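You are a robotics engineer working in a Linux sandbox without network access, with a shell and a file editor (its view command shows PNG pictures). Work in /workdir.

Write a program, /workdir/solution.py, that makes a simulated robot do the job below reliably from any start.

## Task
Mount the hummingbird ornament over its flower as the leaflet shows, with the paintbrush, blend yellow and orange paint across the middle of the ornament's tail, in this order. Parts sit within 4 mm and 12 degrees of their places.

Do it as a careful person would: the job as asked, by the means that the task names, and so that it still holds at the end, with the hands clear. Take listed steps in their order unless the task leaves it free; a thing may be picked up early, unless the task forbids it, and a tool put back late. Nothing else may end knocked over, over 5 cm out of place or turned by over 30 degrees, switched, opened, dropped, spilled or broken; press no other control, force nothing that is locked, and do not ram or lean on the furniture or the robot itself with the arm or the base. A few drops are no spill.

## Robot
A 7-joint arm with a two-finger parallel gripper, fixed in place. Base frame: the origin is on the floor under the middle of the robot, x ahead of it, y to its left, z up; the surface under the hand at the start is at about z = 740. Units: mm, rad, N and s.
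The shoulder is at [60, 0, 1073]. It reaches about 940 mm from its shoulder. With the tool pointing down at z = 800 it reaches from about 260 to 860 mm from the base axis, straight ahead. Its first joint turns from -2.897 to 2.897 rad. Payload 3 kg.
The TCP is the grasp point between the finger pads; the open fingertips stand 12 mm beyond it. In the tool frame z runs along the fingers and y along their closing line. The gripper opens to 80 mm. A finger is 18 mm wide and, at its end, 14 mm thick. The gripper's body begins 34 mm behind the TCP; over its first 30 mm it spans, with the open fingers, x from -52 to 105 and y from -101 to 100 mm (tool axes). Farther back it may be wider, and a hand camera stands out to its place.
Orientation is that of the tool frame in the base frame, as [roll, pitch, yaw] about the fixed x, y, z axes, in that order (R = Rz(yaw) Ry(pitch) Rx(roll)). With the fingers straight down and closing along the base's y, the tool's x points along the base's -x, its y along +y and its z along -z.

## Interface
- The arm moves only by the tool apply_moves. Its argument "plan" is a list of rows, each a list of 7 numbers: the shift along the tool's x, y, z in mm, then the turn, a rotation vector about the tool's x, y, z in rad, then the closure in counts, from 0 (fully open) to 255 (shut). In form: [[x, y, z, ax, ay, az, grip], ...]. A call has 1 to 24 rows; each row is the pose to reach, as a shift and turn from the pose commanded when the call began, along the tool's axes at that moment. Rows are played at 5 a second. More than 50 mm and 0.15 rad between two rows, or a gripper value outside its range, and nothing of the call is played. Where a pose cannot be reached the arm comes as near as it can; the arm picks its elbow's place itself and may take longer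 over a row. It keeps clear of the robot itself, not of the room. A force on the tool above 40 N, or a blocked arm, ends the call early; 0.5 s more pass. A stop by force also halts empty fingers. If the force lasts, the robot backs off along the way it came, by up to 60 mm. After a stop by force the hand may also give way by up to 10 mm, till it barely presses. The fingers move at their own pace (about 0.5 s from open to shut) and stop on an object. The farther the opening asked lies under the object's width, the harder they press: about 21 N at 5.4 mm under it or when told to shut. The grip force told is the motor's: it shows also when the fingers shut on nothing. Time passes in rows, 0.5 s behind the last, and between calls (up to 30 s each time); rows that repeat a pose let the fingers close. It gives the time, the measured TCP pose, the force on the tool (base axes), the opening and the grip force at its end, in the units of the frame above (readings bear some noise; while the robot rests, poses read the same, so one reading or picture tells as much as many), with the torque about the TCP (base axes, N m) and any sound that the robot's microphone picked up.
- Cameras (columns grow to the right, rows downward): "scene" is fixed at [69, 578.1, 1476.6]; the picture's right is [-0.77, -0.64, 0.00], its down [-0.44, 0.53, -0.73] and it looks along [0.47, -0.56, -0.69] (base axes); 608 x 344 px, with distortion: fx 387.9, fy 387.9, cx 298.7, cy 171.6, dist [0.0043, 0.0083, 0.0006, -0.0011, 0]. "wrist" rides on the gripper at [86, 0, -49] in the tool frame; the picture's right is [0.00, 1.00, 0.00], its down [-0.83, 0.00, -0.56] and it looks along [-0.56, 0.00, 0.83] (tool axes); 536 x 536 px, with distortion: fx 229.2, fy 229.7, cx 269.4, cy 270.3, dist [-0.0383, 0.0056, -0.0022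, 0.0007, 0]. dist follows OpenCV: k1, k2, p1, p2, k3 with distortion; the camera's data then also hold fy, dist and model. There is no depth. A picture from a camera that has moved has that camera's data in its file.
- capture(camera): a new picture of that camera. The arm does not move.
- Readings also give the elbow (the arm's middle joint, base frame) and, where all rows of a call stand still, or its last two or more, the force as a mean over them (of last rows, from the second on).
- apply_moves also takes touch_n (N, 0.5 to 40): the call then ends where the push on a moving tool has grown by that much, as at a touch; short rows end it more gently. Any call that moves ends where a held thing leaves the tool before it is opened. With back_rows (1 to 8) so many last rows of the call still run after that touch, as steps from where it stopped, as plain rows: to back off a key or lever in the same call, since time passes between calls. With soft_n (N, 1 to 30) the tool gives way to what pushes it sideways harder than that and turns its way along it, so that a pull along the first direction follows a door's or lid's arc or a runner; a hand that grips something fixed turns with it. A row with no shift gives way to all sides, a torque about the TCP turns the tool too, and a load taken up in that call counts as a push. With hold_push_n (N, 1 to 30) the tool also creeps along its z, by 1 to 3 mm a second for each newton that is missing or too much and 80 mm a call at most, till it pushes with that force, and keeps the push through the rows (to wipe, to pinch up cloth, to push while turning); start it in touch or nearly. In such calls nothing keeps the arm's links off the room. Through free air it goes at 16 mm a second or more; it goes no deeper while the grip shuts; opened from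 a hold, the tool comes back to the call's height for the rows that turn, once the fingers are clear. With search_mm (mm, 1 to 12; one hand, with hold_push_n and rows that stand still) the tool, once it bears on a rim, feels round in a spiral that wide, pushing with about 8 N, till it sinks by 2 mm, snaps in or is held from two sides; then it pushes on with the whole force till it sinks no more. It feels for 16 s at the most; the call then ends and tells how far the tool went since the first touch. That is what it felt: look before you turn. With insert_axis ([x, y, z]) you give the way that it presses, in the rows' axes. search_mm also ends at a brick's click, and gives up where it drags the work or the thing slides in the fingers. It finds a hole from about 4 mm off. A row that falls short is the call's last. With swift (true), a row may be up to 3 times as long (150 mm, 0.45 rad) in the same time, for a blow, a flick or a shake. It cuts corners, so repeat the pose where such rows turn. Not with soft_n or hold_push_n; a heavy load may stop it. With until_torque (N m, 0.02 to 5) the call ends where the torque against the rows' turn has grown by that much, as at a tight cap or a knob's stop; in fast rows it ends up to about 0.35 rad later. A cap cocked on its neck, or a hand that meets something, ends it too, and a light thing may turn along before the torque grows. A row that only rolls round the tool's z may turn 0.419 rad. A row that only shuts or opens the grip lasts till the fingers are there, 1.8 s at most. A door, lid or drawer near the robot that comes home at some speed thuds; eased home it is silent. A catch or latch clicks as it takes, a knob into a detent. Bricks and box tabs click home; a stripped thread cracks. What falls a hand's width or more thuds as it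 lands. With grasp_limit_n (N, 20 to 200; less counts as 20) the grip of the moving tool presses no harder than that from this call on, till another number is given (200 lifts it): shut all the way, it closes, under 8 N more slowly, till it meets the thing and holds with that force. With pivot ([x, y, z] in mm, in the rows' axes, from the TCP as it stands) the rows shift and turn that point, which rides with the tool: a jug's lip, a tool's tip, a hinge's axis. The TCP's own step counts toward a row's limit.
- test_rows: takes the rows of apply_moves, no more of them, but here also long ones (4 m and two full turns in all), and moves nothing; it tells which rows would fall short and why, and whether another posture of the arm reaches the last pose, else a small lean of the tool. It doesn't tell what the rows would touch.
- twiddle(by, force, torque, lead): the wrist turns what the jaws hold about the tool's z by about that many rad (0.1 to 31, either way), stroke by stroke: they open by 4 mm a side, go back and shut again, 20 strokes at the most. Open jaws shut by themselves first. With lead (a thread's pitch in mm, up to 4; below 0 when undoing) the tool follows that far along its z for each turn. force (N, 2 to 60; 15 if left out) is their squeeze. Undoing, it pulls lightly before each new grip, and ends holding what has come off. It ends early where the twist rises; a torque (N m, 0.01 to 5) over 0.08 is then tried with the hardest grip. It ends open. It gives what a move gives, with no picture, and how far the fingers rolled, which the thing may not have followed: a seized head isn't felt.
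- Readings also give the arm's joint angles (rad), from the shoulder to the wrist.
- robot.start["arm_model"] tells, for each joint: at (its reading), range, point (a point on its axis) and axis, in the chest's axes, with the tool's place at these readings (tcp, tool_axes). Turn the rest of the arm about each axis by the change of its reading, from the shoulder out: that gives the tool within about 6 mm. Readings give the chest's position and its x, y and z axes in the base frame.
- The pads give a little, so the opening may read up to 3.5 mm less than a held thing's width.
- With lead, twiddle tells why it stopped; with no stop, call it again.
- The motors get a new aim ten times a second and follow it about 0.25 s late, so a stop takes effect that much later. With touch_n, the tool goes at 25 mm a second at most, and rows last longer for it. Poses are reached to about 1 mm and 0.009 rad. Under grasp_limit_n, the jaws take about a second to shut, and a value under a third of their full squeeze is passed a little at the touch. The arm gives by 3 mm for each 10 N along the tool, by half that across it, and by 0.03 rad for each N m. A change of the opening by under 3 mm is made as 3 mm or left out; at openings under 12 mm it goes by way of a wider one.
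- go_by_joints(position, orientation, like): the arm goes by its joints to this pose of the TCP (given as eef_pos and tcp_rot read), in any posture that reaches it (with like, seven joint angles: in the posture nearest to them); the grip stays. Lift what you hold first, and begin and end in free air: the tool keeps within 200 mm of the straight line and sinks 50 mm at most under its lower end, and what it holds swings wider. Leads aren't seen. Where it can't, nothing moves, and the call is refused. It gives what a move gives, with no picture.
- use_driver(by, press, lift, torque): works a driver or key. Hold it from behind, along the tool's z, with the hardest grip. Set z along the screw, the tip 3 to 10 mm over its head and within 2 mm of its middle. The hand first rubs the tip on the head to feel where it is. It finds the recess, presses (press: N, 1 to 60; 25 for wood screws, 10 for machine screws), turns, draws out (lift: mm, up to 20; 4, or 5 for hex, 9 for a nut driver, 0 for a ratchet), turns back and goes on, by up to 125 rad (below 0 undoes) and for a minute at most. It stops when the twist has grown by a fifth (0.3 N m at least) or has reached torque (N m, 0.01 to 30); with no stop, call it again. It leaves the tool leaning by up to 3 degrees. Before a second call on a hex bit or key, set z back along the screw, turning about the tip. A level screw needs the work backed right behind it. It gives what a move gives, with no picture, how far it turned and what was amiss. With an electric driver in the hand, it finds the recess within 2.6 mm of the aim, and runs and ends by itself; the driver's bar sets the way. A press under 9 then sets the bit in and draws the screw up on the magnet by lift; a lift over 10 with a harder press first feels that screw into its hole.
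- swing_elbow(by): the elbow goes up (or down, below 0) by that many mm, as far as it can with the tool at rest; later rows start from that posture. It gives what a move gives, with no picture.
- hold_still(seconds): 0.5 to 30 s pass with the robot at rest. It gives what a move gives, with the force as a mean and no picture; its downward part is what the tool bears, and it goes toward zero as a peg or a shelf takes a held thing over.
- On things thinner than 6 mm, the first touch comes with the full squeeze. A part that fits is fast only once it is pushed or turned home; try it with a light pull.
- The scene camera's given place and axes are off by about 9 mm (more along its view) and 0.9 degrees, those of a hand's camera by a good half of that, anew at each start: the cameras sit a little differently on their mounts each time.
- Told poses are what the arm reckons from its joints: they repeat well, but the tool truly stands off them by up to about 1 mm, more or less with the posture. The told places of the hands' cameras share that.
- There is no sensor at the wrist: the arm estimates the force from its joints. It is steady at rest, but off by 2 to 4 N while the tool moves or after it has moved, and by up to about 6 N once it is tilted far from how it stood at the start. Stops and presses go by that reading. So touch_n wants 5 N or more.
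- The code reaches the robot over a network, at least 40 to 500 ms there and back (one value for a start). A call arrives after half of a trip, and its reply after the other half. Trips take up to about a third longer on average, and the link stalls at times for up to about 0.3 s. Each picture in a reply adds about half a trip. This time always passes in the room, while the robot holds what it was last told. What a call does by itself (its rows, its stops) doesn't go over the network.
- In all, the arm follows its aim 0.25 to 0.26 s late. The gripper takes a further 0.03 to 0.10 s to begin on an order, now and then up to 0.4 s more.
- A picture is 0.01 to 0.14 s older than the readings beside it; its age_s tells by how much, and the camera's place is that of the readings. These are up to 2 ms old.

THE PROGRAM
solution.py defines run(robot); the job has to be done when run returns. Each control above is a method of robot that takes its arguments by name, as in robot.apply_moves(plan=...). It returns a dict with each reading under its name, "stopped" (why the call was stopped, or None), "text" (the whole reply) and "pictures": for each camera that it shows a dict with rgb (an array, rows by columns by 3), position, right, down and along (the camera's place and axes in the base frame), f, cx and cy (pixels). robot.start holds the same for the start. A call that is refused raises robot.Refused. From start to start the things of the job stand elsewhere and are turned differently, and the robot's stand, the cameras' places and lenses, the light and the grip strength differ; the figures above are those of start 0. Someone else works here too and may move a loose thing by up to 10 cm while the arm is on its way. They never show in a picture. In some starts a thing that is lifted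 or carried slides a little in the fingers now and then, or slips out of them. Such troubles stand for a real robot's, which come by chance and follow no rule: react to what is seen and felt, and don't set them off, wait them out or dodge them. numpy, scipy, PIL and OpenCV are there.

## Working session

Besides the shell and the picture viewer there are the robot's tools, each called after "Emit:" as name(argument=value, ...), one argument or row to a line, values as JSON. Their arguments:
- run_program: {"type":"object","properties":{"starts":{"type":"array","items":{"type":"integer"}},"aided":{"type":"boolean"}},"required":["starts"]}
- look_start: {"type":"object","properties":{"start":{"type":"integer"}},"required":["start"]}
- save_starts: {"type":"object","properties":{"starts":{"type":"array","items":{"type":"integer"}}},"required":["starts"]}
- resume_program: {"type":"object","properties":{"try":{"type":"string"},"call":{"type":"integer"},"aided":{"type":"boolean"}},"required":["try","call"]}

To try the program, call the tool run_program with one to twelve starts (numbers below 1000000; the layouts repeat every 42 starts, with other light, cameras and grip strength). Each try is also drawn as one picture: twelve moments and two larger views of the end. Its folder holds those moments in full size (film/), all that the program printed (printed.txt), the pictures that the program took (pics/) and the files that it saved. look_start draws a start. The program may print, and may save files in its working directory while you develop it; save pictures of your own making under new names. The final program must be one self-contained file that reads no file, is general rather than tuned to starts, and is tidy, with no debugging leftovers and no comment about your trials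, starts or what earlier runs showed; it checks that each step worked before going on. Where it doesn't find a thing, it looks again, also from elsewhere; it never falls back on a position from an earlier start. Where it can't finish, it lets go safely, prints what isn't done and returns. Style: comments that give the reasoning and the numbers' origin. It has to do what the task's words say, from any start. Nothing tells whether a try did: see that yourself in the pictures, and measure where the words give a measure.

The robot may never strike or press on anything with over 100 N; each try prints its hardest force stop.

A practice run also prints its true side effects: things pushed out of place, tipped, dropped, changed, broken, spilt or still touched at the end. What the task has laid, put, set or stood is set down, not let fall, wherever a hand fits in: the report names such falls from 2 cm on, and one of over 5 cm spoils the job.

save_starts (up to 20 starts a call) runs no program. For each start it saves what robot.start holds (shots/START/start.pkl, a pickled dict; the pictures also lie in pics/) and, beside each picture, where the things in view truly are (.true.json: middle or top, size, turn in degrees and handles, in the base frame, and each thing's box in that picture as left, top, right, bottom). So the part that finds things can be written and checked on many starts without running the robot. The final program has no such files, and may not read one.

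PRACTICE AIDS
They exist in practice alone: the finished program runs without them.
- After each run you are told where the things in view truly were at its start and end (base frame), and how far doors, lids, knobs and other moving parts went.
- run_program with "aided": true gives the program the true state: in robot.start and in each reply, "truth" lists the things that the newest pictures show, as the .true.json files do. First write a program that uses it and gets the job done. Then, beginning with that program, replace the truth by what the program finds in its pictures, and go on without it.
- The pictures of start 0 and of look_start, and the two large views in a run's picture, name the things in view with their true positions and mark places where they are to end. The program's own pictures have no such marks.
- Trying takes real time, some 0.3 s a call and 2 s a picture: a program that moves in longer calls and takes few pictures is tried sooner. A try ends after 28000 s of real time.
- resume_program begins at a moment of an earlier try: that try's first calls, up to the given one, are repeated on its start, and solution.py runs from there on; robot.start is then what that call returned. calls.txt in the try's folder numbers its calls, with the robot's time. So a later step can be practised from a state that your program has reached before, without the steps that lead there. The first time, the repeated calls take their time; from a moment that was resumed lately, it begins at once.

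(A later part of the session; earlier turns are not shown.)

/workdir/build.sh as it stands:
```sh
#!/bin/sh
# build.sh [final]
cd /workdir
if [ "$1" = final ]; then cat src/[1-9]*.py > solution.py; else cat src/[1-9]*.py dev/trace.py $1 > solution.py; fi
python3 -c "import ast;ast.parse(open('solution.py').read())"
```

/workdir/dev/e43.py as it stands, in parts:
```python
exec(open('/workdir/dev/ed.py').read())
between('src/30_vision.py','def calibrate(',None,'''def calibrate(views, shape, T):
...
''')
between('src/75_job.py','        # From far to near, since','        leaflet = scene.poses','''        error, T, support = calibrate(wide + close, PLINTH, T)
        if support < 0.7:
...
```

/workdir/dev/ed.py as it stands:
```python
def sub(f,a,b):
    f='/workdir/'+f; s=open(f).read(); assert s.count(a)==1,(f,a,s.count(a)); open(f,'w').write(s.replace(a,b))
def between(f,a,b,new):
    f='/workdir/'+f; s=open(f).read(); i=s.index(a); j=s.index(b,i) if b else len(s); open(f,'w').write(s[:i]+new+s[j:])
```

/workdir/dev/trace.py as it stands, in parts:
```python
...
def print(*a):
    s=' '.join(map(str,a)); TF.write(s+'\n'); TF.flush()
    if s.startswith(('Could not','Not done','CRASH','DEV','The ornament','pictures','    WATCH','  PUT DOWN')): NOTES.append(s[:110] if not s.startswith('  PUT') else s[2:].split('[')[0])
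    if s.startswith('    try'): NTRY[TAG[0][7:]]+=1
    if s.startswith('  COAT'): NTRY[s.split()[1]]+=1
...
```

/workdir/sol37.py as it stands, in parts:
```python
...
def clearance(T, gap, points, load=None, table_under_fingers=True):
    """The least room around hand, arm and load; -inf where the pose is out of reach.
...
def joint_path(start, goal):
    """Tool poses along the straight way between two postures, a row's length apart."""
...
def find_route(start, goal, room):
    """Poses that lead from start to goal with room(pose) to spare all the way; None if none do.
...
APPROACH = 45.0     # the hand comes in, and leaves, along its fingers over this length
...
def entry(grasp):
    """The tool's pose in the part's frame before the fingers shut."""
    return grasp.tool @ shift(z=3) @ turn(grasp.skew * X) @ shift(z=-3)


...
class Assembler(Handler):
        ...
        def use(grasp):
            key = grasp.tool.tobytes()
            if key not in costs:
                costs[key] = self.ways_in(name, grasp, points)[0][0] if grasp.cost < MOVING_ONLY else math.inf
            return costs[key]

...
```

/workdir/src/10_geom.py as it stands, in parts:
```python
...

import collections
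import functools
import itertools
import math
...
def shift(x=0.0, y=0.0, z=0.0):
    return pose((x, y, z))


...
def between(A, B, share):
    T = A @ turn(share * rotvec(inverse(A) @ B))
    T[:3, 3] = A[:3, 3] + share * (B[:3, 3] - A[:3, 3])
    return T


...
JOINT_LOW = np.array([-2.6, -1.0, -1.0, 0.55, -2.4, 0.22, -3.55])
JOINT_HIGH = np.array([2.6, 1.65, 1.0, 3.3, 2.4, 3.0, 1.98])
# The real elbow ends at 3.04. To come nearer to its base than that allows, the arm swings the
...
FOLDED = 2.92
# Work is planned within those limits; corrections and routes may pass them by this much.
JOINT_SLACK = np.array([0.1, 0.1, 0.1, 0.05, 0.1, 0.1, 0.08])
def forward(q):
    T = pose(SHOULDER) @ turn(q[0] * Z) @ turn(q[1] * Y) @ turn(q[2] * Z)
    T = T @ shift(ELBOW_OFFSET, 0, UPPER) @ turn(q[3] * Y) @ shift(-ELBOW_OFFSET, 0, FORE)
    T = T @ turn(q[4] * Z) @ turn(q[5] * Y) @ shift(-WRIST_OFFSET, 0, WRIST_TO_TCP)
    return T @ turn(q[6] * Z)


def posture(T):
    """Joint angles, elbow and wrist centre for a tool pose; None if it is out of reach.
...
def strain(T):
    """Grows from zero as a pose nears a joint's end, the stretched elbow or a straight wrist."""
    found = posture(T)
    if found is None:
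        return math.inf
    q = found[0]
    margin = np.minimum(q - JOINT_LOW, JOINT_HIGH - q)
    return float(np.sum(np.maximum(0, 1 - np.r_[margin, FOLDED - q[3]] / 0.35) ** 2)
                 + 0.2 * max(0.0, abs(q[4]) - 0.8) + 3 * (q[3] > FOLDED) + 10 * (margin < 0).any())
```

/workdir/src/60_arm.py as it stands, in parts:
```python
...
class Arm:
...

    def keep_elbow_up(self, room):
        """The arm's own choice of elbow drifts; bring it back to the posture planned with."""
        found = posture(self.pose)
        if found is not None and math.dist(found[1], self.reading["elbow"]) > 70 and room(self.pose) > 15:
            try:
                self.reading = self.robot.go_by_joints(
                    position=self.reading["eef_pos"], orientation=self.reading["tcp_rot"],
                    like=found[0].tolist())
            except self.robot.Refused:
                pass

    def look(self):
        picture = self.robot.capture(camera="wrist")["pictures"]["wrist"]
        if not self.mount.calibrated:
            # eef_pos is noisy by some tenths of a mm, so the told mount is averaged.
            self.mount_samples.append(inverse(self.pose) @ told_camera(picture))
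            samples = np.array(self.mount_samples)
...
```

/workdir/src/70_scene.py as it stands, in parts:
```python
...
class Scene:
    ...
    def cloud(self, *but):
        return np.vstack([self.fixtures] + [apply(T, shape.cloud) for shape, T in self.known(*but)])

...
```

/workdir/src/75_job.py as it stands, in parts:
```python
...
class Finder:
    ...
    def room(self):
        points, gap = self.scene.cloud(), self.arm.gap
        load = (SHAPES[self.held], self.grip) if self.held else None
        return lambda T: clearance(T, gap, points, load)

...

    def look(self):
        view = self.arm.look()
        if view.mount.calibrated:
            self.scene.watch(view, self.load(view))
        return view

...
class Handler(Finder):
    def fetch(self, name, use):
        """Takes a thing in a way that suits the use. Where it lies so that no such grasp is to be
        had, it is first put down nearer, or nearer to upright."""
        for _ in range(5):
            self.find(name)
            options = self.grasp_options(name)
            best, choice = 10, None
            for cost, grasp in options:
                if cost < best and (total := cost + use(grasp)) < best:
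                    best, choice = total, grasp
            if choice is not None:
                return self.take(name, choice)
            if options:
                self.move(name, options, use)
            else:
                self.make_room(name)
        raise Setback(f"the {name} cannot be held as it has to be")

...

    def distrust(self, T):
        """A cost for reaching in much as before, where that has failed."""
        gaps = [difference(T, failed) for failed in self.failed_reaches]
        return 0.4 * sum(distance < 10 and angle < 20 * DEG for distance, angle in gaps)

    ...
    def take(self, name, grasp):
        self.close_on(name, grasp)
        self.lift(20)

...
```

Emit:
run_program(
  starts=[0],
  aided=true,
)

```text
start 0: the program ran to its end; ended at 106 s after 34 calls; force stops 0; side effects: none; picture: runs/039_start0/film.png
truly, at the start (base frame, mm): slate plinth middle [620.0, 14.0, 750.0], turned -92.0 degrees; oak post middle [649.0, 235.0, 789.0], turned -70.0 degrees; flower stem middle [666.0, 188.0, 778.0], turned -70.0 degrees; clay leaf middle [510.0, 130.0, 746.0], turned 104.0 degrees; clay leaf middle [369.0, 218.0, 746.0], turned -167.0 degrees; clay flower middle [505.0, 429.0, 755.0], turned 115.0 degrees; hummingbird ornament middle [388.0, 13.0, 758.0], turned 173.0 degrees; paintbrush middle [610.0, -210.0, 753.0], turned -146.0 degrees; paint dish middle [588.0, -168.0, 745.0], turned 4.0 degrees; brush rest middle [570.0, -280.0, 750.0], turned 0.0 degrees
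truly, at the end (base frame, mm): slate plinth middle [620.0, 14.0, 750.0], turned -92.0 degrees; oak post middle [649.0, 235.0, 789.0], turned -70.0 degrees; flower stem middle [666.0, 188.0, 778.0], turned -70.0 degrees; clay leaf middle [510.0, 130.0, 746.0], turned 104.0 degrees; clay leaf middle [369.0, 218.0, 746.0], turned -167.0 degrees; clay flower middle [505.0, 429.0, 755.0], turned 115.0 degrees; hummingbird ornament middle [388.0, 13.0, 758.0], turned 173.0 degrees; paintbrush middle [610.0, -210.0, 753.0], turned -146.0 degrees; paint dish middle [588.0, -168.0, 745.0], turned 4.0 degrees; drying block middle [640.0, 258.0, 749.0], turned -70.0 degrees; brush rest middle [570.0, -280.0, 750.0], turned 0.0 degrees
```

```bash
cd /workdir; ./build.sh final; cat runs/039_start0/printed.txt
```

```text
(no output)
```

```bash
cd /workdir; ls -la runs/039_start0; cat dev/trace.py | head -70; cat runs/039_start0/calls.txt | tr '\n' '|'
```

```text
total 1476
drwxr-xr-x   4 agent agent    4096 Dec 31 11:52 .
drwxr-xr-x 117 agent agent    4096 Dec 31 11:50 ..
-rw-r--r--   1 agent agent     720 Jan  1  1970 calls.txt
drwxr-xr-x   2 agent agent    4096 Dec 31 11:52 film
-rw-r--r--   1 agent agent 1336912 Jan  1  1970 film.png
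drwxr-xr-x   2 agent agent    4096 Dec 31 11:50 pics
-rw-r--r--   1 agent agent       0 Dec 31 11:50 printed.txt
-rw-r--r--   1 agent agent  142910 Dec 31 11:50 solution.py
-rw-r--r--   1 agent agent    4475 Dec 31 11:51 trace.txt

import pickle,time,builtins
TF=open('trace.txt','w'); NOTES=[]; NTRY=collections.Counter()
def print(*a):
    s=' '.join(map(str,a)); TF.write(s+'\n'); TF.flush()
    if s.startswith(('Could not','Not done','CRASH','DEV','The ornament','pictures','    WATCH','  PUT DOWN')): NOTES.append(s[:110] if not s.startswith('  PUT') else s[2:].split('[')[0])
    if s.startswith('    try'): NTRY[TAG[0][7:]]+=1
    if s.startswith('  COAT'): NTRY[s.split()[1]]+=1
LOG=[]; TAG=['survey']; T0=time.time()
np.set_printoptions(precision=2,suppress=True,linewidth=170)
TN={'leaflet':'leaflet','plinth':'slate plinth','block':'drying block','post':'oak post','stem':'flower stem','dish':'paint dish','rest':'brush rest','brush':'paintbrush','flower':'clay flower','lower leaf':'clay leaf','upper leaf':'clay leaf','bird':'hummingbird ornament'}
JOB=[None]
def f6(T): return f"{T[:3,3].round(2).tolist()} {(rotvec(T)/DEG).round(1).tolist()}"
class Spy:
    def __init__(s,r): s.r=r; s.n=0; s.start=r.start; s.Refused=r.Refused
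    def __getattr__(s,k):
        f=getattr(s.r,k)
        def g(**kw):
            s.n+=1; r=f(**kw)
            if k=='capture':
                j=JOB[0]
                if kw['camera']=='wrist' and j: LOG.append(dict(tag=TAG[0],n=s.n,pic=r['pictures']['wrist'],last={k:x for k,x in j.arm.reading.items() if k not in('pictures','truth')},truth=r.get('truth'),poses=dict(j.scene.poses),held=j.held,grip=j.grip,error=j.arm.mount.error.copy(),told=j.arm.mount.told.copy(),mounted=list(j.scene.mounted),table=None if j.scene.table is None else j.scene.table.points[j.scene.table.vertices],fixtures=j.scene.fixtures,colour=j.arm.mount.table_colour,extra={k:(tuple(x) if k=='grasp' and x else x) for k,x in vars(j).items() if k in('grasp','home')}))
            else:
                o={a:b for a,b in kw.items() if a not in('plan','position','orientation','like','insert_axis')}
                if 'grasp_limit_n' in o or 'hold_push_n' in o or (r['stopped'] and ('as much as was asked' not in r['stopped'] or TAG[0][:6]!='insert')) or 'out of reach' in r['text']:
                    print(f"    #{s.n} {k if k!='apply_moves' else len(kw['plan'])} {o} -> z{r['eef_pos'][2]:.1f} gap{r['finger_gap']} F{r['contact_force']} {str(r['stopped'])[:70] if r['stopped'] else ''}"+(' OUT OF REACH' if 'out of reach' in r['text'] else '')+(' | '+r['text'].split('\n')[0][:260] if 'search_mm' in kw else ''))
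            return r
        return g
def wrapm(cls,name,before=None,after=None):
    f=getattr(cls,name)
    def g(self,*a,**k):
        x=before(self,*a,**k) if before else None
        r=f(self,*a,**k)
        if after: after(self,r,x,*a,**k)
        return r
    setattr(cls,name,g)
def terr(name,T):
    ts=[t for t in (LOG[-1]['truth'] or []) if t['name']==TN[name]]
    if not ts: return ''
    c=apply(T,SHAPES[name].middle); t=min(ts,key=lambda t:np.linalg.norm(c-t['centre']))
    return f"truth d{(c-t['centre']).round(1).tolist()} yaw{t['yaw']} tilt{t['tilt']} z{t['foot_top_z']}"
def tag(t): TAG[0]=t
wrapm(Finder,'__init__',after=lambda s,r,x,rob: JOB.__setitem__(0,s))
wrapm(Finder,'overview',before=lambda s: (tag('survey'),print('  overview p',len(LOG))),after=lambda s,r,x: tag('plinth'))
wrapm(Finder,'get_bearings',after=lambda s,r,x: print('bearings',len(LOG),'cam',f6(s.arm.mount.error),'missing',[n for n in SHAPES if n not in s.scene.poses]))
wrapm(Finder,'find',before=lambda s,n,*a: tag('find '+n),after=lambda s,r,x,n,*a: print(f'found {n} p{len(LOG)-1}',s.scene.middle(n).round(0).tolist(),f'tilt {angle_between(s.scene.poses[n][:3,2],Z)/DEG:.0f}',terr(n,s.scene.poses[n])))
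wrapm(Handler,'close_on',before=lambda s,n,g: (tag('take '+n),print(f'  take {n} #{s.arm.robot.n} at',g.tool[:3,3].round(1).tolist(),'z',g.tool[:3,2].round(2).tolist(),'y',g.tool[:3,1].round(2).tolist())))
wrapm(Handler,'put_down',before=lambda s,T: (tag('put '+s.held),print(f'  PUT DOWN {s.held} #{s.arm.robot.n}',f6(T))))
Q=[0]
wrapm(HeldPart,'fit',after=lambda s,r,x,*a: Q.__setitem__(0,r[1]))
def gl(s,x,v,*a):
    d=s.grip@inverse(x); print(f'    grip p{len(LOG)-1} q{Q[0]:.2f}',d[[0,2],3].round(1).tolist(),round(rotvec(d)[1]/DEG,1),terr(s.held,v.tool@s.grip))
wrapm(Handler,'check_grip',before=lambda s,*a: s.grip,after=lambda s,r,x,*a: gl(s,x,*a))
wrapm(Assembler,'enter',before=lambda s,n,w: (tag('insert '+n),print(f'  insert {n} #{s.arm.robot.n}',[(round(c,1),e) for c,_,e in w])))
wrapm(Assembler,'sight_plinth',before=lambda s,v: s.scene.poses['plinth'],after=lambda s,r,x,v: (not r or difference(x,s.scene.poses['plinth'])[0]>1.5) and print('    PLINTH',r,f6(inverse(x)@s.scene.poses['plinth'])))
wrapm(Assembler,'sight',after=lambda s,r,x,n,*a: n!='plinth' and print(f'    sight {n} p{len(LOG)-1} {r[1]:.2f}',f6(inverse(s.seat_pose(n))@r[0]),terr(n,r[0]) if TAG[0][:4]=='conf' else ''))
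wrapm(Assembler,'try_mouth',after=lambda s,r,x,n,w,o,*a: print(f'    try #{s.arm.robot.n}',o.round(1).tolist(),'IN' if r is None else f'rim {r:.1f}'))
wrapm(Assembler,'push_home',after=lambda s,r,x,n,w,e: print(f'    home at {s.height_over_seat(n,w):.1f} F{s.arm.force[2]}'))
wrapm(Assembler,'straighten',before=lambda s,n: s.arm.pose,after=lambda s,r,x,n: print('    straightened',((s.arm.pose-x)[:3,3]@s.scene.poses['plinth'][:3,:3]).round(1).tolist()))
wrapm(Assembler,'misplacement',after=lambda s,r,x,n,T: print(f'      off {r[0]:.1f} {r[1]/DEG:.1f}'))
wrapm(Assembler,'confirm',before=lambda s,n,*a: tag('confirm '+n))
wrapm(Assembler,'nudge_bird',before=lambda s,o: print('DEV nudge',o.round(1).tolist()))
wrapm(Scene,'watch',before=lambda s,*a: dict(s.poses),after=lambda s,r,x,*a: [print('    WATCH moved',n,round(difference(x[n],s.poses[n])[0])) for n in x if x[n] is not s.poses[n]])
wrapm(Painter,'paint',before=lambda s,c: (tag('paint '+c),print('PAINT',c,'#',s.arm.robot.n)))
wrapm(Painter,'lay_coat',before=lambda s,c,k: tag('paint '+c),after=lambda s,r,x,c,k: print('  COAT',c,k,'thin',r))
wrapm(Painter,'hover_over',after=lambda s,r,x,f,c: print(f'  hover #{s.arm.robot.n} {c.__name__[:4]} {c(r):.1f} brush dir in face',(r.attitude[:3,0]@f[:3,:3]).round(2).tolist(),'side',round(r.attitude[:3,2]@f[:3,1],2),f'strain {strain(s.arm.pose):.1f}','aside',r.aside.round().tolist()))
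wrapm(Painter,'peek_at_tail',before=lambda s,*a: s.tail(),after=lambda s,r,x,c,*a: print(f'    tints p{len(LOG)-1}','MOVED' if difference(x,s.tail())[0] else '',np.median(np.nan_to_num(r,nan=-9),0).astype(float).round(1).tolist(),'nan',int(np.isnan(r).sum())))
import traceback
def _attempt(step):
    try: step()
1 2.4 s apply_moves|2 4.4 s apply_moves|3 5.3 s apply_moves|4 9.4 s apply_moves|5 12.0 s apply_moves|6 14.3 s apply_moves|7 16.7 s apply_moves|8 20.6 s apply_moves|9 21.5 s go_by_joints|10 22.6 s apply_moves|11 26.8 s apply_moves|12 31.1 s apply_moves|13 35.2 s apply_moves|14 38.9 s apply_moves|15 41.5 s go_by_joints|16 44.9 s apply_moves|17 46.0 s apply_moves|18 50.3 s apply_moves|19 54.5 s apply_moves|20 58.6 s apply_moves|21 60.9 s apply_moves|22 63.9 s go_by_joints|23 67.6 s apply_moves|24 70.9 s apply_moves|25 73.8 s go_by_joints|26 76.7 s apply_moves|27 82.4 s apply_moves|28 87.9 s apply_moves|29 93.0 s apply_moves|30 98.5 s apply_moves|31 99.8 s apply_moves|32 103.0 s go_by_joints|33 106.3 s apply_moves|
```

```bash
cd /workdir; cut -c1-330 runs/039_start0/trace.txt
```

```text
plan 300 14 0 [ 0.24 -0.2   0.    3.04  0.    0.3   0.  ] 5.4
   0 True [0.57 0.01] [ 0.58 -0.21 -0.43  3.03 -0.28  0.31  0.18] [84.0, -25.0, 1397.9] [0.1, 0.0, -1.1] 0.9 None
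   -25 True [0.96 0.01] [ 0.64 -0.08 -0.45  3.02 -0.18  0.2   0.13] [120.1, -0.1, 1394.0] [-0.3, 0.8, 0.8] 4.1 None
   -50 False [13.44  0.02] [ 0.67 -0.01 -0.46  3.01 -0.12  0.14  0.1 ] [137.9, 16.0, 1390.1] [-4.3, 0.4, 9.5] 2.6 stopped in row 10: the force on the tool changed by as much as was asked; the commanded pose now lies on the row's line, as far along as the tool got
   -25 True [1.49 0.01] [ 0.64 -0.09 -0.46  3.03 -0.15  0.18  0.08] [119.0, -1.0, 1394.0] [-0.2, 0.4, -0.4] 2.3 None
plan 270 14 0 [ 0.24 -0.29  0.    3.13  0.    0.3  -0.  ] 6.4
   0 True [0.38 0.01] [-0.68 -0.61  1.31  3.03  1.16  0.65 -0.74] [-17.1, 164.8, 1344.1] [0.5, -0.8, -0.3] 1.1 None
   -25 True [0.87 0.01] [-0.84 -0.44  1.48  3.01  1.24  0.47 -0.81] [36.1, 151.0, 1361.9] [-0.1, 1.6, 0.1] 4.2 None
   -50 True [0.7 0. ] [-1.2  -0.37  1.85  2.96  1.36  0.36 -0.92] [85.0, 156.0, 1359.0] [-0.4, -0.4, -0.3] 4.3 None
   -25 True [0.41 0.  ] [-0.86 -0.44  1.5   3.01  1.22  0.47 -0.8 ] [38.1, 152.0, 1361.1] [1.0, -0.9, -0.4] 4.1 None
plan 270 14 90 [ 0.24 -0.29  0.    3.13  0.    0.3  -1.57] 6.4
   0 True [0.71 0.01] [-0.68 -0.62  1.31  3.03  1.16  0.66 -2.31] [-18.0, 167.0, 1343.1] [-0.2, -0.6, -2.2] 1.1 None
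   -25 True [0.49 0.01] [-0.86 -0.46  1.5   3.    1.25  0.48 -2.39] [34.9, 156.0, 1359.0] [0.5, -0.1, -0.4] 4.3 None
   -50 True [0.44 0.01] [-1.18 -0.38  1.83  2.96  1.36  0.38 -2.5 ] [82.1, 158.1, 1358.2] [-1.7, 0.8, -1.0] 4.2 None
   -25 True [0.32 0.  ] [-0.86 -0.44  1.49  3.01  1.23  0.47 -2.38] [36.9, 152.0, 1361.1] [-0.1, 0.2, -0.4] 4.1 None
plan 245 14 90 [ 0.24 -0.38  0.    3.21  0.    0.31 -1.57] 7.4
fail 245 14 90 Setback('the arm was stopped on its way') time_s: 67.6
eef_pos: [316.9, 57.0, 859.1]
tcp_rot: [-3.142, -0.002, -1.323]
contact_force: [-1.2, -0.8, -0.5]
ft_torque: [0.05, -0.02, 0.06]
finger_gap: 80.2
gripper_force: 0.2
joint angles: [-0.737, -0.958, 1.417, 3.033, 1.342, 0.977, -2.424]
elbow: [-71.0, 229.1, 1265.0]
out of reach, approached as far as the arm can: row 8 (row 8: joint 4 at its end (1 is at the shoulder); short by 21.0 mm and 0.0 rad)
joints allow a turn about the tool's z of: [0.0, -1.222]
chest position: [0.1, 0.4, 1073.0]
chest axes: [[1.0, 0.0, 0.0], [0.0, 1.0, -0.0001], [0.0, 0.0001, 1.0]]
plan 245 0 180 [ 0.   -0.38  0.    3.21  0.    0.31 -3.14] 7.4
fail 245 0 180 Setback('the arm was stopped on its way') time_s: 76.7
eef_pos: [338.0, -0.3, 865.7]
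tcp_rot: [3.135, 0.001, 0.005]
contact_force: [0.5, 0.7, 0.1]
ft_torque: [0.03, 0.04, -0.04]
finger_gap: 80.2
gripper_force: 0.1
joint angles: [0.803, -0.559, -1.112, 3.033, -0.977, 0.618, -2.51]
elbow: [18.0, -149.0, 1359.9]
out of reach, approached as far as the arm can: row 7 (row 7: the arm would meet the robot's body; short by 11.0 mm and 0.0 rad)
joints allow a turn about the tool's z of: [4.538, 0.0]
chest position: [0.1, 0.2, 1073.0]
chest axes: [[1.0, 0.0, 0.0], [0.0, 1.0, 0.0], [0.0, 0.0, 1.0]]
plan 245 0 -90 [ 0.   -0.38  0.    3.21  0.    0.31  1.57] 7.4
fail 245 0 -90 Setback('the arm was stopped on its way') time_s: 93.0
eef_pos: [319.7, 0.4, 856.3]
tcp_rot: [3.141, -0.002, 1.569]
contact_force: [0.5, 0.1, -0.3]
ft_torque: [0.11, 0.0, 0.25]
finger_gap: 80.2
gripper_force: 0.0
joint angles: [-0.981, -1.227, 1.52, 3.033, 1.484, 1.236, 0.705]
elbow: [-36.2, 292.0, 1184.0]
out of reach, approached as far as the arm can: row 8 (row 8: joint 4 at its end (1 is at the shoulder); short by 16.0 mm and 0.0 rad)
joints allow a turn about the tool's z of: [1.222, -4.363]
chest position: [0.1, 0.2, 1073.0]
chest axes: [[1.0, 0.0, 0.0], [0.0, 1.0, 0.0], [0.0, 0.0, 1.0]]
plan 255 14 45 [ 0.24 -0.34  0.    3.17  0.    0.31 -0.79] 7.0
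fail 255 14 45 Setback('the arm was stopped on its way') time_s: 106.3
eef_pos: [315.4, 61.2, 852.9]
tcp_rot: [-3.136, 0.005, -2.11]
contact_force: [-0.3, 0.5, -0.9]
ft_torque: [0.07, -0.09, 0.19]
finger_gap: 80.2
gripper_force: 0.0
joint angles: [-0.733, -0.935, 1.449, 3.035, 1.377, 0.948, -1.637]
elbow: [-70.0, 227.2, 1269.1]
out of reach, approached as far as the arm can: row 8 (row 8: joint 4 at its end (1 is at the shoulder); short by 8.0 mm and 0.0 rad)
joints allow a turn about the tool's z of: [0.349, -1.92]
chest position: [-0.0, 0.3, 1073.0]
chest axes: [[1.0, 0.0, 0.0001], [0.0, 1.0, -0.0001], [-0.0001, 0.0001, 1.0]]
```

```bash
cd /workdir; python - <<'E'
exec(open('dev/ed.py').read())
between('src/10_geom.py','JOINT_HIGH = np.array','# Work is planned','''JOINT_HIGH = np.array([2.6, 1.65, 1.0, 3.1, 2.4, 3.0, 1.98])
# The real elbow ends at 3.04. To come nearer to its base than that allows, the arm swings the
# elbow aside by itself, which the limit above takes in. Bending past FOLDED is a last resort.
FOLDED = 2.92
''')
sub('src/10_geom.py','''    return float(np.sum(np.maximum(0, 1 - np.r_[margin, FOLDED - q[3]] / 0.35) ** 2)
                 + 0.2 * max(0.0, abs(q[4]) - 0.8) + 3 * (q[3] > FOLDED) + 10 * (margin < 0).any())''','''    beyond = 10 * (margin < 0).any() + 3 * (q[3] > FOLDED)
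    margin[3] = min(margin[3], FOLDED - q[3])
    return float(np.sum(np.maximum(0, 1 - margin / 0.35) ** 2) + 0.2 * max(0.0, abs(q[4]) - 0.8) + beyond)''')
between('src/60_arm.py','    def keep_elbow_up','    def look(self)','''    def keep_elbow_up(self, room):
        """The arm's own choice of elbow drifts; bring it back to the posture planned with. Going
        by the joints is exact, but the tool strays on the way; a swing leaves it at rest."""
        found = posture(self.pose)
        if found is None or found[0][3] > FOLDED or math.dist(found[1], self.reading["elbow"]) < 70:
            return
        joints, rise = found[0], found[1][2] - self.reading["elbow"][2]
        with contextlib.suppress(self.robot.Refused):
            if all(room(T) > 12 for T in joint_path(np.array(self.reading["joint angles"]), joints)):
                self.reading = self.robot.go_by_joints(
                    position=self.reading["eef_pos"], orientation=self.reading["tcp_rot"],
                    like=joints.tolist())
            elif rise > 10:
                self.reading = self.robot.swing_elbow(by=float(rise))

''')
sub('src/10_geom.py','import collections\n','import collections\nimport contextlib\n')
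sub('src/75_job.py','''                if cost < best and (total := cost + use(grasp)) < best:
                    best, choice = total, grasp
            if choice is not None:
                return self.take(name, choice)
            if options:
''','''                if cost < best and (total := cost + use(grasp)) < best and self.way_to(name, grasp):
                    best, choice = total, grasp
            if choice is not None:
                return self.take(name, choice)
            if self.moves[name] > 12:       # moving it about has not helped
                break
            if options:
''')
sub('src/75_job.py','''    def distrust(self, T):''','''    def way_to(self, name, grasp):
        """The route to where a grasp begins, or None."""
        points = self.scene.cloud()
        return find_route(self.arm.pose, self.scene.poses[name] @ entry(grasp) @ shift(z=-APPROACH),
                          lambda T: clearance(T, grasp.opening, points))

    def distrust(self, T):''')
E
./build.sh final; cd dev; python - <<'E'
from off import *
for q in ([-1.2,-0.37,1.85,2.96,1.36,0.36,-0.92],[0.58,-0.21,-0.43,3.03,-0.28,0.31,0.18]): print(forward(np.array(q))[:3,3].round(1))
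E
time python z4.py 250,270,285,300
```

```text
[321.6  65.  799.4]
[352.3  72.1 850.5]
250 ......p ......p ....... ....... ......p ....... ....... ..L.... ..LU... ......p ....... .......
270 ....... ....... ....... ......p ....... ....... ....... ....... ....... ....... ....... .......
285 ....... ....... ....... ....... ....... ....... ....... ....... ....... ....... ....... ......p
300 ......p ......p ......p ....... ....... ....... ....... ....... ....... ....... ....... ......p
real	0m27.164s
user	0m53.068s
sys	0m0.363s
```

```bash
cd /workdir; sed -n 70,120p dev/trace.py | cut -c1-260; ./build.sh
```

```text
    try: step()
    except Setback as e: return e
    except Exception as e: print('CRASH',traceback.format_exc()[-900:]); return e
Job.attempt=staticmethod(_attempt)
def _tail(s,*a):
    if a and s.held: return
    tag('end')
    for ang in [(100,15,0)]: s.look_at(apply(s.scene.poses['bird'],(-24,0,36)),*ang)
    print('TAILPIC',len(LOG)-1)
wrapm(Job,'stand_clear',before=lambda s: 'bird' in s.scene.mounted and _tail(s))
_run=run
def final():
    t={}
    for l in LOG:
        leaves=[x for x in l['truth'] or [] if x['name']=='clay leaf']
        t.update({x['name']:x for x in l['truth'] or []})
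        if len(leaves)==2: t['l1'],t['l2']=sorted(leaves,key=lambda x:x['centre'][2])
    if 'l1' not in t: return ''
    P=t['slate plinth']; R=turn(-P['yaw']*DEG*Z); s='FINAL'
    for n,nom in {'clay flower':(31,-8,75),'hummingbird ornament':(-27,7,109),'l2':(31,-28,39.5)}.items():
        d=apply(R,np.array(t[n]['centre'])-P['centre'])+(0,0,10)-nom; s+=f" {n.split()[-1][:4]} {np.linalg.norm(d):.1f} t{t[n]['tilt']}"
    return s
def run(robot):
    try: _run(Spy(robot))
    finally:
        pickle.dump(LOG,open('log.pkl','wb')); print('pictures',len(LOG),'real',round(time.time()-T0),'robot',JOB[0].arm.reading['time_s']); builtins.print(' | '.join(NOTES)[-900:],dict(NTRY),final())
```

Emit:
run_program(
  starts=[2128,2112,2133,4217,4224,4227,4211,4239],
  aided=true,
)

```text
start 2128: the program ran to its end; ended at 655 s after 274 calls; force stops 0; side effects: none; picture: runs/040_start2128/film.png
truly, at the start (base frame, mm): slate plinth middle [424.0, 98.0, 750.0], turned -89.0 degrees; oak post middle [630.0, 209.0, 789.0], turned -92.0 degrees; flower stem middle [629.0, 159.0, 778.0], turned -92.0 degrees; clay leaf middle [654.0, -28.0, 746.0], turned -42.0 degrees; clay leaf middle [521.0, 132.0, 746.0], turned 51.0 degrees; clay flower middle [458.0, 331.0, 755.0], turned 37.0 degrees; hummingbird ornament middle [559.0, 488.0, 758.0], turned 53.0 degrees; paintbrush middle [517.0, -252.0, 746.0], turned 141.0 degrees; paint dish middle [498.0, -125.0, 745.0], turned 31.0 degrees; brush rest middle [553.0, -302.0, 750.0], turned 5.0 degrees; drying block middle [631.0, 234.0, 749.0], turned -92.0 degrees
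truly, at the end (base frame, mm): slate plinth middle [424.0, 98.0, 750.0], turned -89.0 degrees; oak post middle [428.0, 132.0, 789.0], turned -89.0 degrees; clay leaf middle [395.0, 65.0, 778.0], turned -178.0 degrees; clay leaf middle [417.0, 45.0, 766.0], turned -88.0 degrees; clay flower middle [416.0, 66.0, 815.0], turned -88.0 degrees; hummingbird ornament middle [430.0, 125.0, 849.0], turned -88.0 degrees; paintbrush middle [518.0, -252.0, 746.0], turned 141.0 degrees; paint dish middle [498.0, -122.0, 745.0], turned 30.0 degrees; drying block middle [631.0, 234.0, 749.0], turned -92.0 degrees
PUT DOWN brush #252  | The ornament is mounted and its tail painted. | pictures 96 real 1189 robot 654.4 {'post': 1, 'stem': 1, 'lower leaf': 1, ' stem': 3, 'flower': 1, 'bird': 1, 'yellow': 1, 'orange': 1} FINAL flow 1.0 t0 orna 0.5 t0 l2 2.6 t5

start 2112: the program ran to its end; ended at 668 s after 277 calls; force stops 0; side effects: none; picture: runs/040_start2112/film.png
truly, at the start (base frame, mm): slate plinth middle [658.0, 145.0, 750.0], turned -85.0 degrees; oak post middle [644.0, 376.0, 789.0], turned -99.0 degrees; flower stem middle [636.0, 326.0, 778.0], turned -99.0 degrees; clay leaf middle [439.0, 416.0, 746.0], turned -27.0 degrees; clay leaf middle [553.0, 49.0, 746.0], turned 110.0 degrees; clay flower middle [529.0, 211.0, 755.0], turned -50.0 degrees; hummingbird ornament middle [676.0, 500.0, 771.0], turned -136.0 degrees; paintbrush middle [555.0, -105.0, 753.0], turned -82.0 degrees
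truly, at the end (base frame, mm): slate plinth middle [658.0, 145.0, 750.0], turned -85.0 degrees; oak post middle [660.0, 180.0, 789.0], turned -85.0 degrees; clay leaf middle [655.0, 93.0, 766.0], turned -86.0 degrees; clay leaf middle [632.0, 114.0, 778.0], turned -179.0 degrees; clay flower middle [653.0, 113.0, 815.0], turned -89.0 degrees; hummingbird ornament middle [663.0, 173.0, 849.0], turned -85.0 degrees; paintbrush middle [555.0, -105.0, 751.0], turned -82.0 degrees; leaflet middle [857.0, 125.0, 873.0], turned -85.0 degrees; paint dish middle [551.0, -75.0, 745.0], turned 6.0 degrees; drying block middle [648.0, 400.0, 749.0], turned -99.0 degrees; brush rest middle [620.0, -180.0, 750.0], turned 0.0 degrees
PUT DOWN brush #257  | The ornament is mounted and its tail painted. | pictures 95 real 1241 robot 667.6 {'post': 1, 'stem': 1, 'lower leaf': 1, 'upper leaf': 1, 'flower': 1, 'bird': 1, 'yellow': 1, 'orange': 2} FINAL flow 0.5 t0 orna 0.6 t0 l2 2.9 t5

start 2133: the program ran to its end; ended at 587 s after 268 calls; force stops 0; side effects: none; picture: runs/040_start2133/film.png
truly, at the start (base frame, mm): slate plinth middle [702.0, 52.0, 750.0], turned -22.0 degrees; oak post middle [723.0, 220.0, 789.0], turned -104.0 degrees; flower stem middle [711.0, 171.0, 778.0], turned -104.0 degrees; clay leaf middle [507.0, 267.0, 746.0], turned 48.0 degrees; clay leaf middle [522.0, 31.0, 746.0], turned 172.0 degrees; clay flower middle [687.0, 414.0, 755.0], turned 123.0 degrees; hummingbird ornament middle [810.0, 409.0, 758.0], turned -110.0 degrees; paintbrush middle [624.0, -69.0, 745.0], turned 161.0 degrees
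truly, at the end (base frame, mm): slate plinth middle [702.0, 52.0, 750.0], turned -22.0 degrees; oak post middle [671.0, 70.0, 789.0], turned -22.0 degrees; clay leaf middle [747.0, 27.0, 766.0], turned -20.0 degrees; clay leaf middle [719.0, 14.0, 778.0], turned -111.0 degrees; clay flower middle [727.0, 33.0, 815.0], turned 159.0 degrees; hummingbird ornament middle [679.0, 69.0, 849.0], turned -22.0 degrees; paintbrush middle [624.0, -69.0, 745.0], turned 161.0 degrees; drying block middle [728.0, 244.0, 749.0], turned -104.0 degrees; paint dish middle [573.0, -144.0, 745.0], turned -32.0 degrees; leaflet middle [962.0, 129.0, 873.0], turned -86.0 degrees; brush rest middle [670.0, -280.0, 750.0], turned 0.0 degrees
PUT DOWN brush #247  | The ornament is mounted and its tail painted. | pictures 95 real 1114 robot 586.5 {'post': 1, 'stem': 1, 'lower leaf': 1, 'upper leaf': 1, 'flower': 2, 'bird': 1, 'yellow': 1, 'orange': 1} FINAL flow 0.7 t0 orna 0.7 t0 l2 2.0 t5

start 4217: the program ran to its end; ended at 687 s after 306 calls; force stops 0; side effects: none; picture: runs/040_start4217/film.png
truly, at the start (base frame, mm): slate plinth middle [428.0, -47.0, 750.0], turned 148.0 degrees; oak post middle [626.0, 156.0, 789.0], turned -94.0 degrees; flower stem middle [622.0, 106.0, 778.0], turned -94.0 degrees; clay leaf middle [465.0, 106.0, 746.0], turned 23.0 degrees; clay leaf middle [602.0, 15.0, 746.0], turned -53.0 degrees; clay flower middle [844.0, 327.0, 755.0], turned -5.0 degrees; hummingbird ornament middle [619.0, 282.0, 773.0], turned -99.0 degrees; paintbrush middle [763.0, -316.0, 745.0], turned -128.0 degrees; paint dish middle [593.0, -220.0, 745.0], turned -4.0 degrees; brush rest middle [620.0, -330.0, 750.0], turned 0.0 degrees
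truly, at the end (base frame, mm): slate plinth middle [428.0, -47.0, 750.0], turned 148.0 degrees; oak post middle [454.0, -70.0, 789.0], turned -122.0 degrees; clay leaf middle [418.0, -6.0, 778.0], turned 55.0 degrees; clay leaf middle [388.0, -12.0, 766.0], turned 146.0 degrees; clay flower middle [406.0, -23.0, 815.0], turned 143.0 degrees; hummingbird ornament middle [447.0, -67.0, 849.0], turned 148.0 degrees; paintbrush middle [764.0, -316.0, 745.0], turned -128.0 degrees; paint dish middle [593.0, -214.0, 745.0], turned -5.0 degrees; drying block middle [627.0, 181.0, 749.0], turned -94.0 degrees
    WATCH moved flower 75 | Could not mount the flower: the flower is not where it was. | PUT DOWN bird #170  | PUT DOWN brush #285  | The ornament is mounted and its tail painted. | pictures 106 real 1291 robot 686.7 {'post': 1, 'stem': 1, 'lower leaf': 1, 'upper leaf': 1, 'flower': 1, 'bird': 1, 'yellow': 1, 'orange': 2} FINAL flow 0.8 t0 orna 0.3 t0 l2 2.2 t5

start 4224: the program ran to its end; ended at 657 s after 288 calls; force stops 0; side effects: none; picture: runs/040_start4224/film.png
truly, at the start (base frame, mm): slate plinth middle [409.0, 685.0, 750.0], turned 90.0 degrees; oak post middle [236.0, 735.0, 789.0], turned 11.0 degrees; flower stem middle [286.0, 744.0, 778.0], turned 11.0 degrees; clay leaf middle [151.0, 558.0, 746.0], turned -89.0 degrees; clay leaf middle [276.0, 519.0, 746.0], turned -11.0 degrees; clay flower middle [367.0, 513.0, 755.0], turned -161.0 degrees; hummingbird ornament middle [126.0, 760.0, 763.0], turned -160.0 degrees; paintbrush middle [607.0, 523.0, 751.0], turned 107.0 degrees; drying block middle [212.0, 731.0, 749.0], turned 11.0 degrees
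truly, at the end (base frame, mm): slate plinth middle [409.0, 685.0, 750.0], turned 90.0 degrees; oak post middle [404.0, 650.0, 789.0], turned 90.0 degrees; clay leaf middle [416.0, 737.0, 766.0], turned 90.0 degrees; clay leaf middle [437.0, 716.0, 779.0], turned 0.0 degrees; clay flower middle [416.0, 716.0, 815.0], turned 90.0 degrees; hummingbird ornament middle [226.0, 500.0, 758.0], turned 124.0 degrees; paintbrush middle [607.0, 523.0, 751.0], turned 107.0 degrees; drying block middle [212.0, 731.0, 749.0], turned 10.0 degrees; paint dish middle [612.0, 559.0, 745.0], turned 123.0 degrees; leaflet middle [487.0, 958.0, 873.0], turned 5.0 degrees
PUT DOWN bird #155  | Could not mount the bird: the plinth was not where it had been. | Could not mount the bird: the plinth was not where it had been. | Could not mount the bird: the plinth was not where it had been. | Could not mount the bird: the plinth was not where it had been. | Could not mount the bird: the plinth was not where it had been. | Could not mount the bird: the plinth was not where it had been. | Could not mount the bird: the plinth was not where it had been. | Could not mount the bird: the plinth was not where it had been. | Could not mount the bird: the plinth was not where it had been. | Could not mount the bird: the plinth was not where it had been. | PUT DOWN bird #280  | Not done: mount the bird; paint the tail yellow; paint the tail orange; check the ornament | pictures 104 real 1345 robot 656.8 {'post': 1, 'stem': 1, 'lower leaf': 1, 'upper leaf': 1, 'flower': 1} FINAL flow 1.0 t0 orna 253.4 t51 l2 0.5 t5

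start 4227: the program ran to its end; ended at 747 s after 235 calls; force stops 0; side effects: none; picture: runs/040_start4227/film.png
truly, at the start (base frame, mm): slate plinth middle [749.0, 128.0, 750.0], turned 63.0 degrees; oak post middle [728.0, 356.0, 789.0], turned -99.0 degrees; flower stem middle [720.0, 307.0, 778.0], turned -99.0 degrees; clay leaf middle [554.0, 445.0, 746.0], turned -136.0 degrees; clay leaf middle [478.0, 345.0, 746.0], turned 70.0 degrees; clay flower middle [627.0, 300.0, 755.0], turned -35.0 degrees; hummingbird ornament middle [788.0, 459.0, 763.0], turned 98.0 degrees; paintbrush middle [650.0, -231.0, 745.0], turned -59.0 degrees
truly, at the end (base frame, mm): slate plinth middle [749.0, 128.0, 750.0], turned 63.0 degrees; oak post middle [728.0, 100.0, 789.0], turned 153.0 degrees; clay leaf middle [789.0, 143.0, 778.0], turned -27.0 degrees; clay leaf middle [779.0, 171.0, 766.0], turned 63.0 degrees; clay flower middle [771.0, 153.0, 815.0], turned 63.0 degrees; hummingbird ornament middle [730.0, 108.0, 849.0], turned 65.0 degrees; paintbrush middle [650.0, -231.0, 745.0], turned -59.0 degrees; leaflet middle [959.0, 36.0, 873.0], turned -93.0 degrees; paint dish middle [670.0, -49.0, 745.0], turned -3.0 degrees
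PUT DOWN bird #168  | Could not paint the tail yellow: no place to look from. | Could not paint the tail yellow: no place to look from. | Could not paint the tail yellow: no place to look from. | Could not paint the tail yellow: no place to look from. | Could not paint the tail yellow: no place to look from. | Could not paint the tail yellow: no place to look from. | Could not paint the tail yellow: no place to look from. | Could not paint the tail yellow: no place to look from. | Could not paint the tail yellow: no place to look from. | Could not paint the tail yellow: no place to look from. | Not done: paint the tail yellow; paint the tail orange; check the ornament | pictures 89 real 1836 robot 747.1 {'post': 1, 'stem': 5, 'lower leaf': 1, 'upper leaf': 1, 'flower': 1, 'bird': 1} FINAL flow 1.3 t0 orna 1.0 t0 l2 1.8 t5

start 4211: the program ran to its end; ended at 659 s after 292 calls; force stops 0; side effects: none; picture: runs/040_start4211/film.png
truly, at the start (base frame, mm): slate plinth middle [366.0, 609.0, 750.0], turned -109.0 degrees; oak post middle [205.0, 690.0, 789.0], turned 0.0 degrees; flower stem middle [255.0, 690.0, 778.0], turned 0.0 degrees; clay leaf middle [157.0, 508.0, 746.0], turned -163.0 degrees; clay leaf middle [35.0, 820.0, 746.0], turned -68.0 degrees; clay flower middle [491.0, 467.0, 755.0], turned -93.0 degrees; hummingbird ornament middle [41.0, 569.0, 758.0], turned 69.0 degrees; paintbrush middle [547.0, 618.0, 753.0], turned -2.0 degrees; drying block middle [180.0, 690.0, 749.0], turned 0.0 degrees
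truly, at the end (base frame, mm): slate plinth middle [366.0, 609.0, 750.0], turned -109.0 degrees; oak post middle [382.0, 640.0, 789.0], turned -108.0 degrees; clay leaf middle [328.0, 589.0, 778.0], turned 161.0 degrees; clay leaf middle [342.0, 562.0, 766.0], turned -109.0 degrees; clay flower middle [348.0, 582.0, 815.0], turned 71.0 degrees; hummingbird ornament middle [381.0, 632.0, 849.0], turned -108.0 degrees; paintbrush middle [547.0, 619.0, 753.0], turned -2.0 degrees; drying block middle [180.0, 690.0, 749.0], turned 0.0 degrees; paint dish middle [540.0, 640.0, 745.0], turned 108.0 degrees; leaflet middle [395.0, 880.0, 873.0], turned -11.0 degrees
PUT DOWN lower leaf #79  | PUT DOWN brush #272  | The ornament is mounted and its tail painted. | pictures 101 real 1237 robot 658.7 {'post': 1, 'stem': 1, 'lower leaf': 1, 'upper leaf': 1, 'flower': 2, 'bird': 1, 'yellow': 1, 'orange': 2} FINAL flow 0.5 t0 orna 0.5 t0 l2 2.1 t5

start 4239: the program ran to its end; ended at 802 s after 323 calls; force stops 0; side effects: none; picture: runs/040_start4239/film.png
truly, at the start (base frame, mm): slate plinth middle [6.0, 557.0, 750.0], turned -35.0 degrees; oak post middle [106.0, 724.0, 789.0], turned 0.0 degrees; flower stem middle [156.0, 724.0, 778.0], turned 0.0 degrees; clay leaf middle [248.0, 641.0, 746.0], turned 0.0 degrees; clay leaf middle [342.0, 619.0, 746.0], turned -139.0 degrees; clay flower middle [375.0, 517.0, 755.0], turned 172.0 degrees; hummingbird ornament middle [-7.0, 795.0, 761.0], turned -33.0 degrees; paintbrush middle [542.0, 562.0, 753.0], turned 66.0 degrees; drying block middle [81.0, 724.0, 749.0], turned 0.0 degrees
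truly, at the end (base frame, mm): slate plinth middle [6.0, 557.0, 750.0], turned -35.0 degrees; oak post middle [-19.0, 581.0, 789.0], turned -125.0 degrees; clay leaf middle [44.0, 521.0, 766.0], turned -36.0 degrees; clay leaf middle [16.0, 515.0, 778.0], turned -125.0 degrees; clay flower middle [27.0, 533.0, 815.0], turned 145.0 degrees; hummingbird ornament middle [-12.0, 579.0, 849.0], turned -36.0 degrees; paintbrush middle [542.0, 558.0, 753.0], turned 80.0 degrees; drying block middle [81.0, 724.0, 749.0], turned 0.0 degrees
PUT DOWN brush #237  | Could not paint the tail orange: the brush is not as it should be in the fingers. | PUT DOWN brush #303  | The ornament is mounted and its tail painted. | pictures 110 real 1457 robot 801.8 {'post': 1, 'stem': 1, 'lower leaf': 2, 'upper leaf': 1, 'flower': 1, 'bird': 1, 'yellow': 1, 'orange': 2} FINAL flow 0.4 t0 orna 0.8 t0 l2 2.1 t5
```

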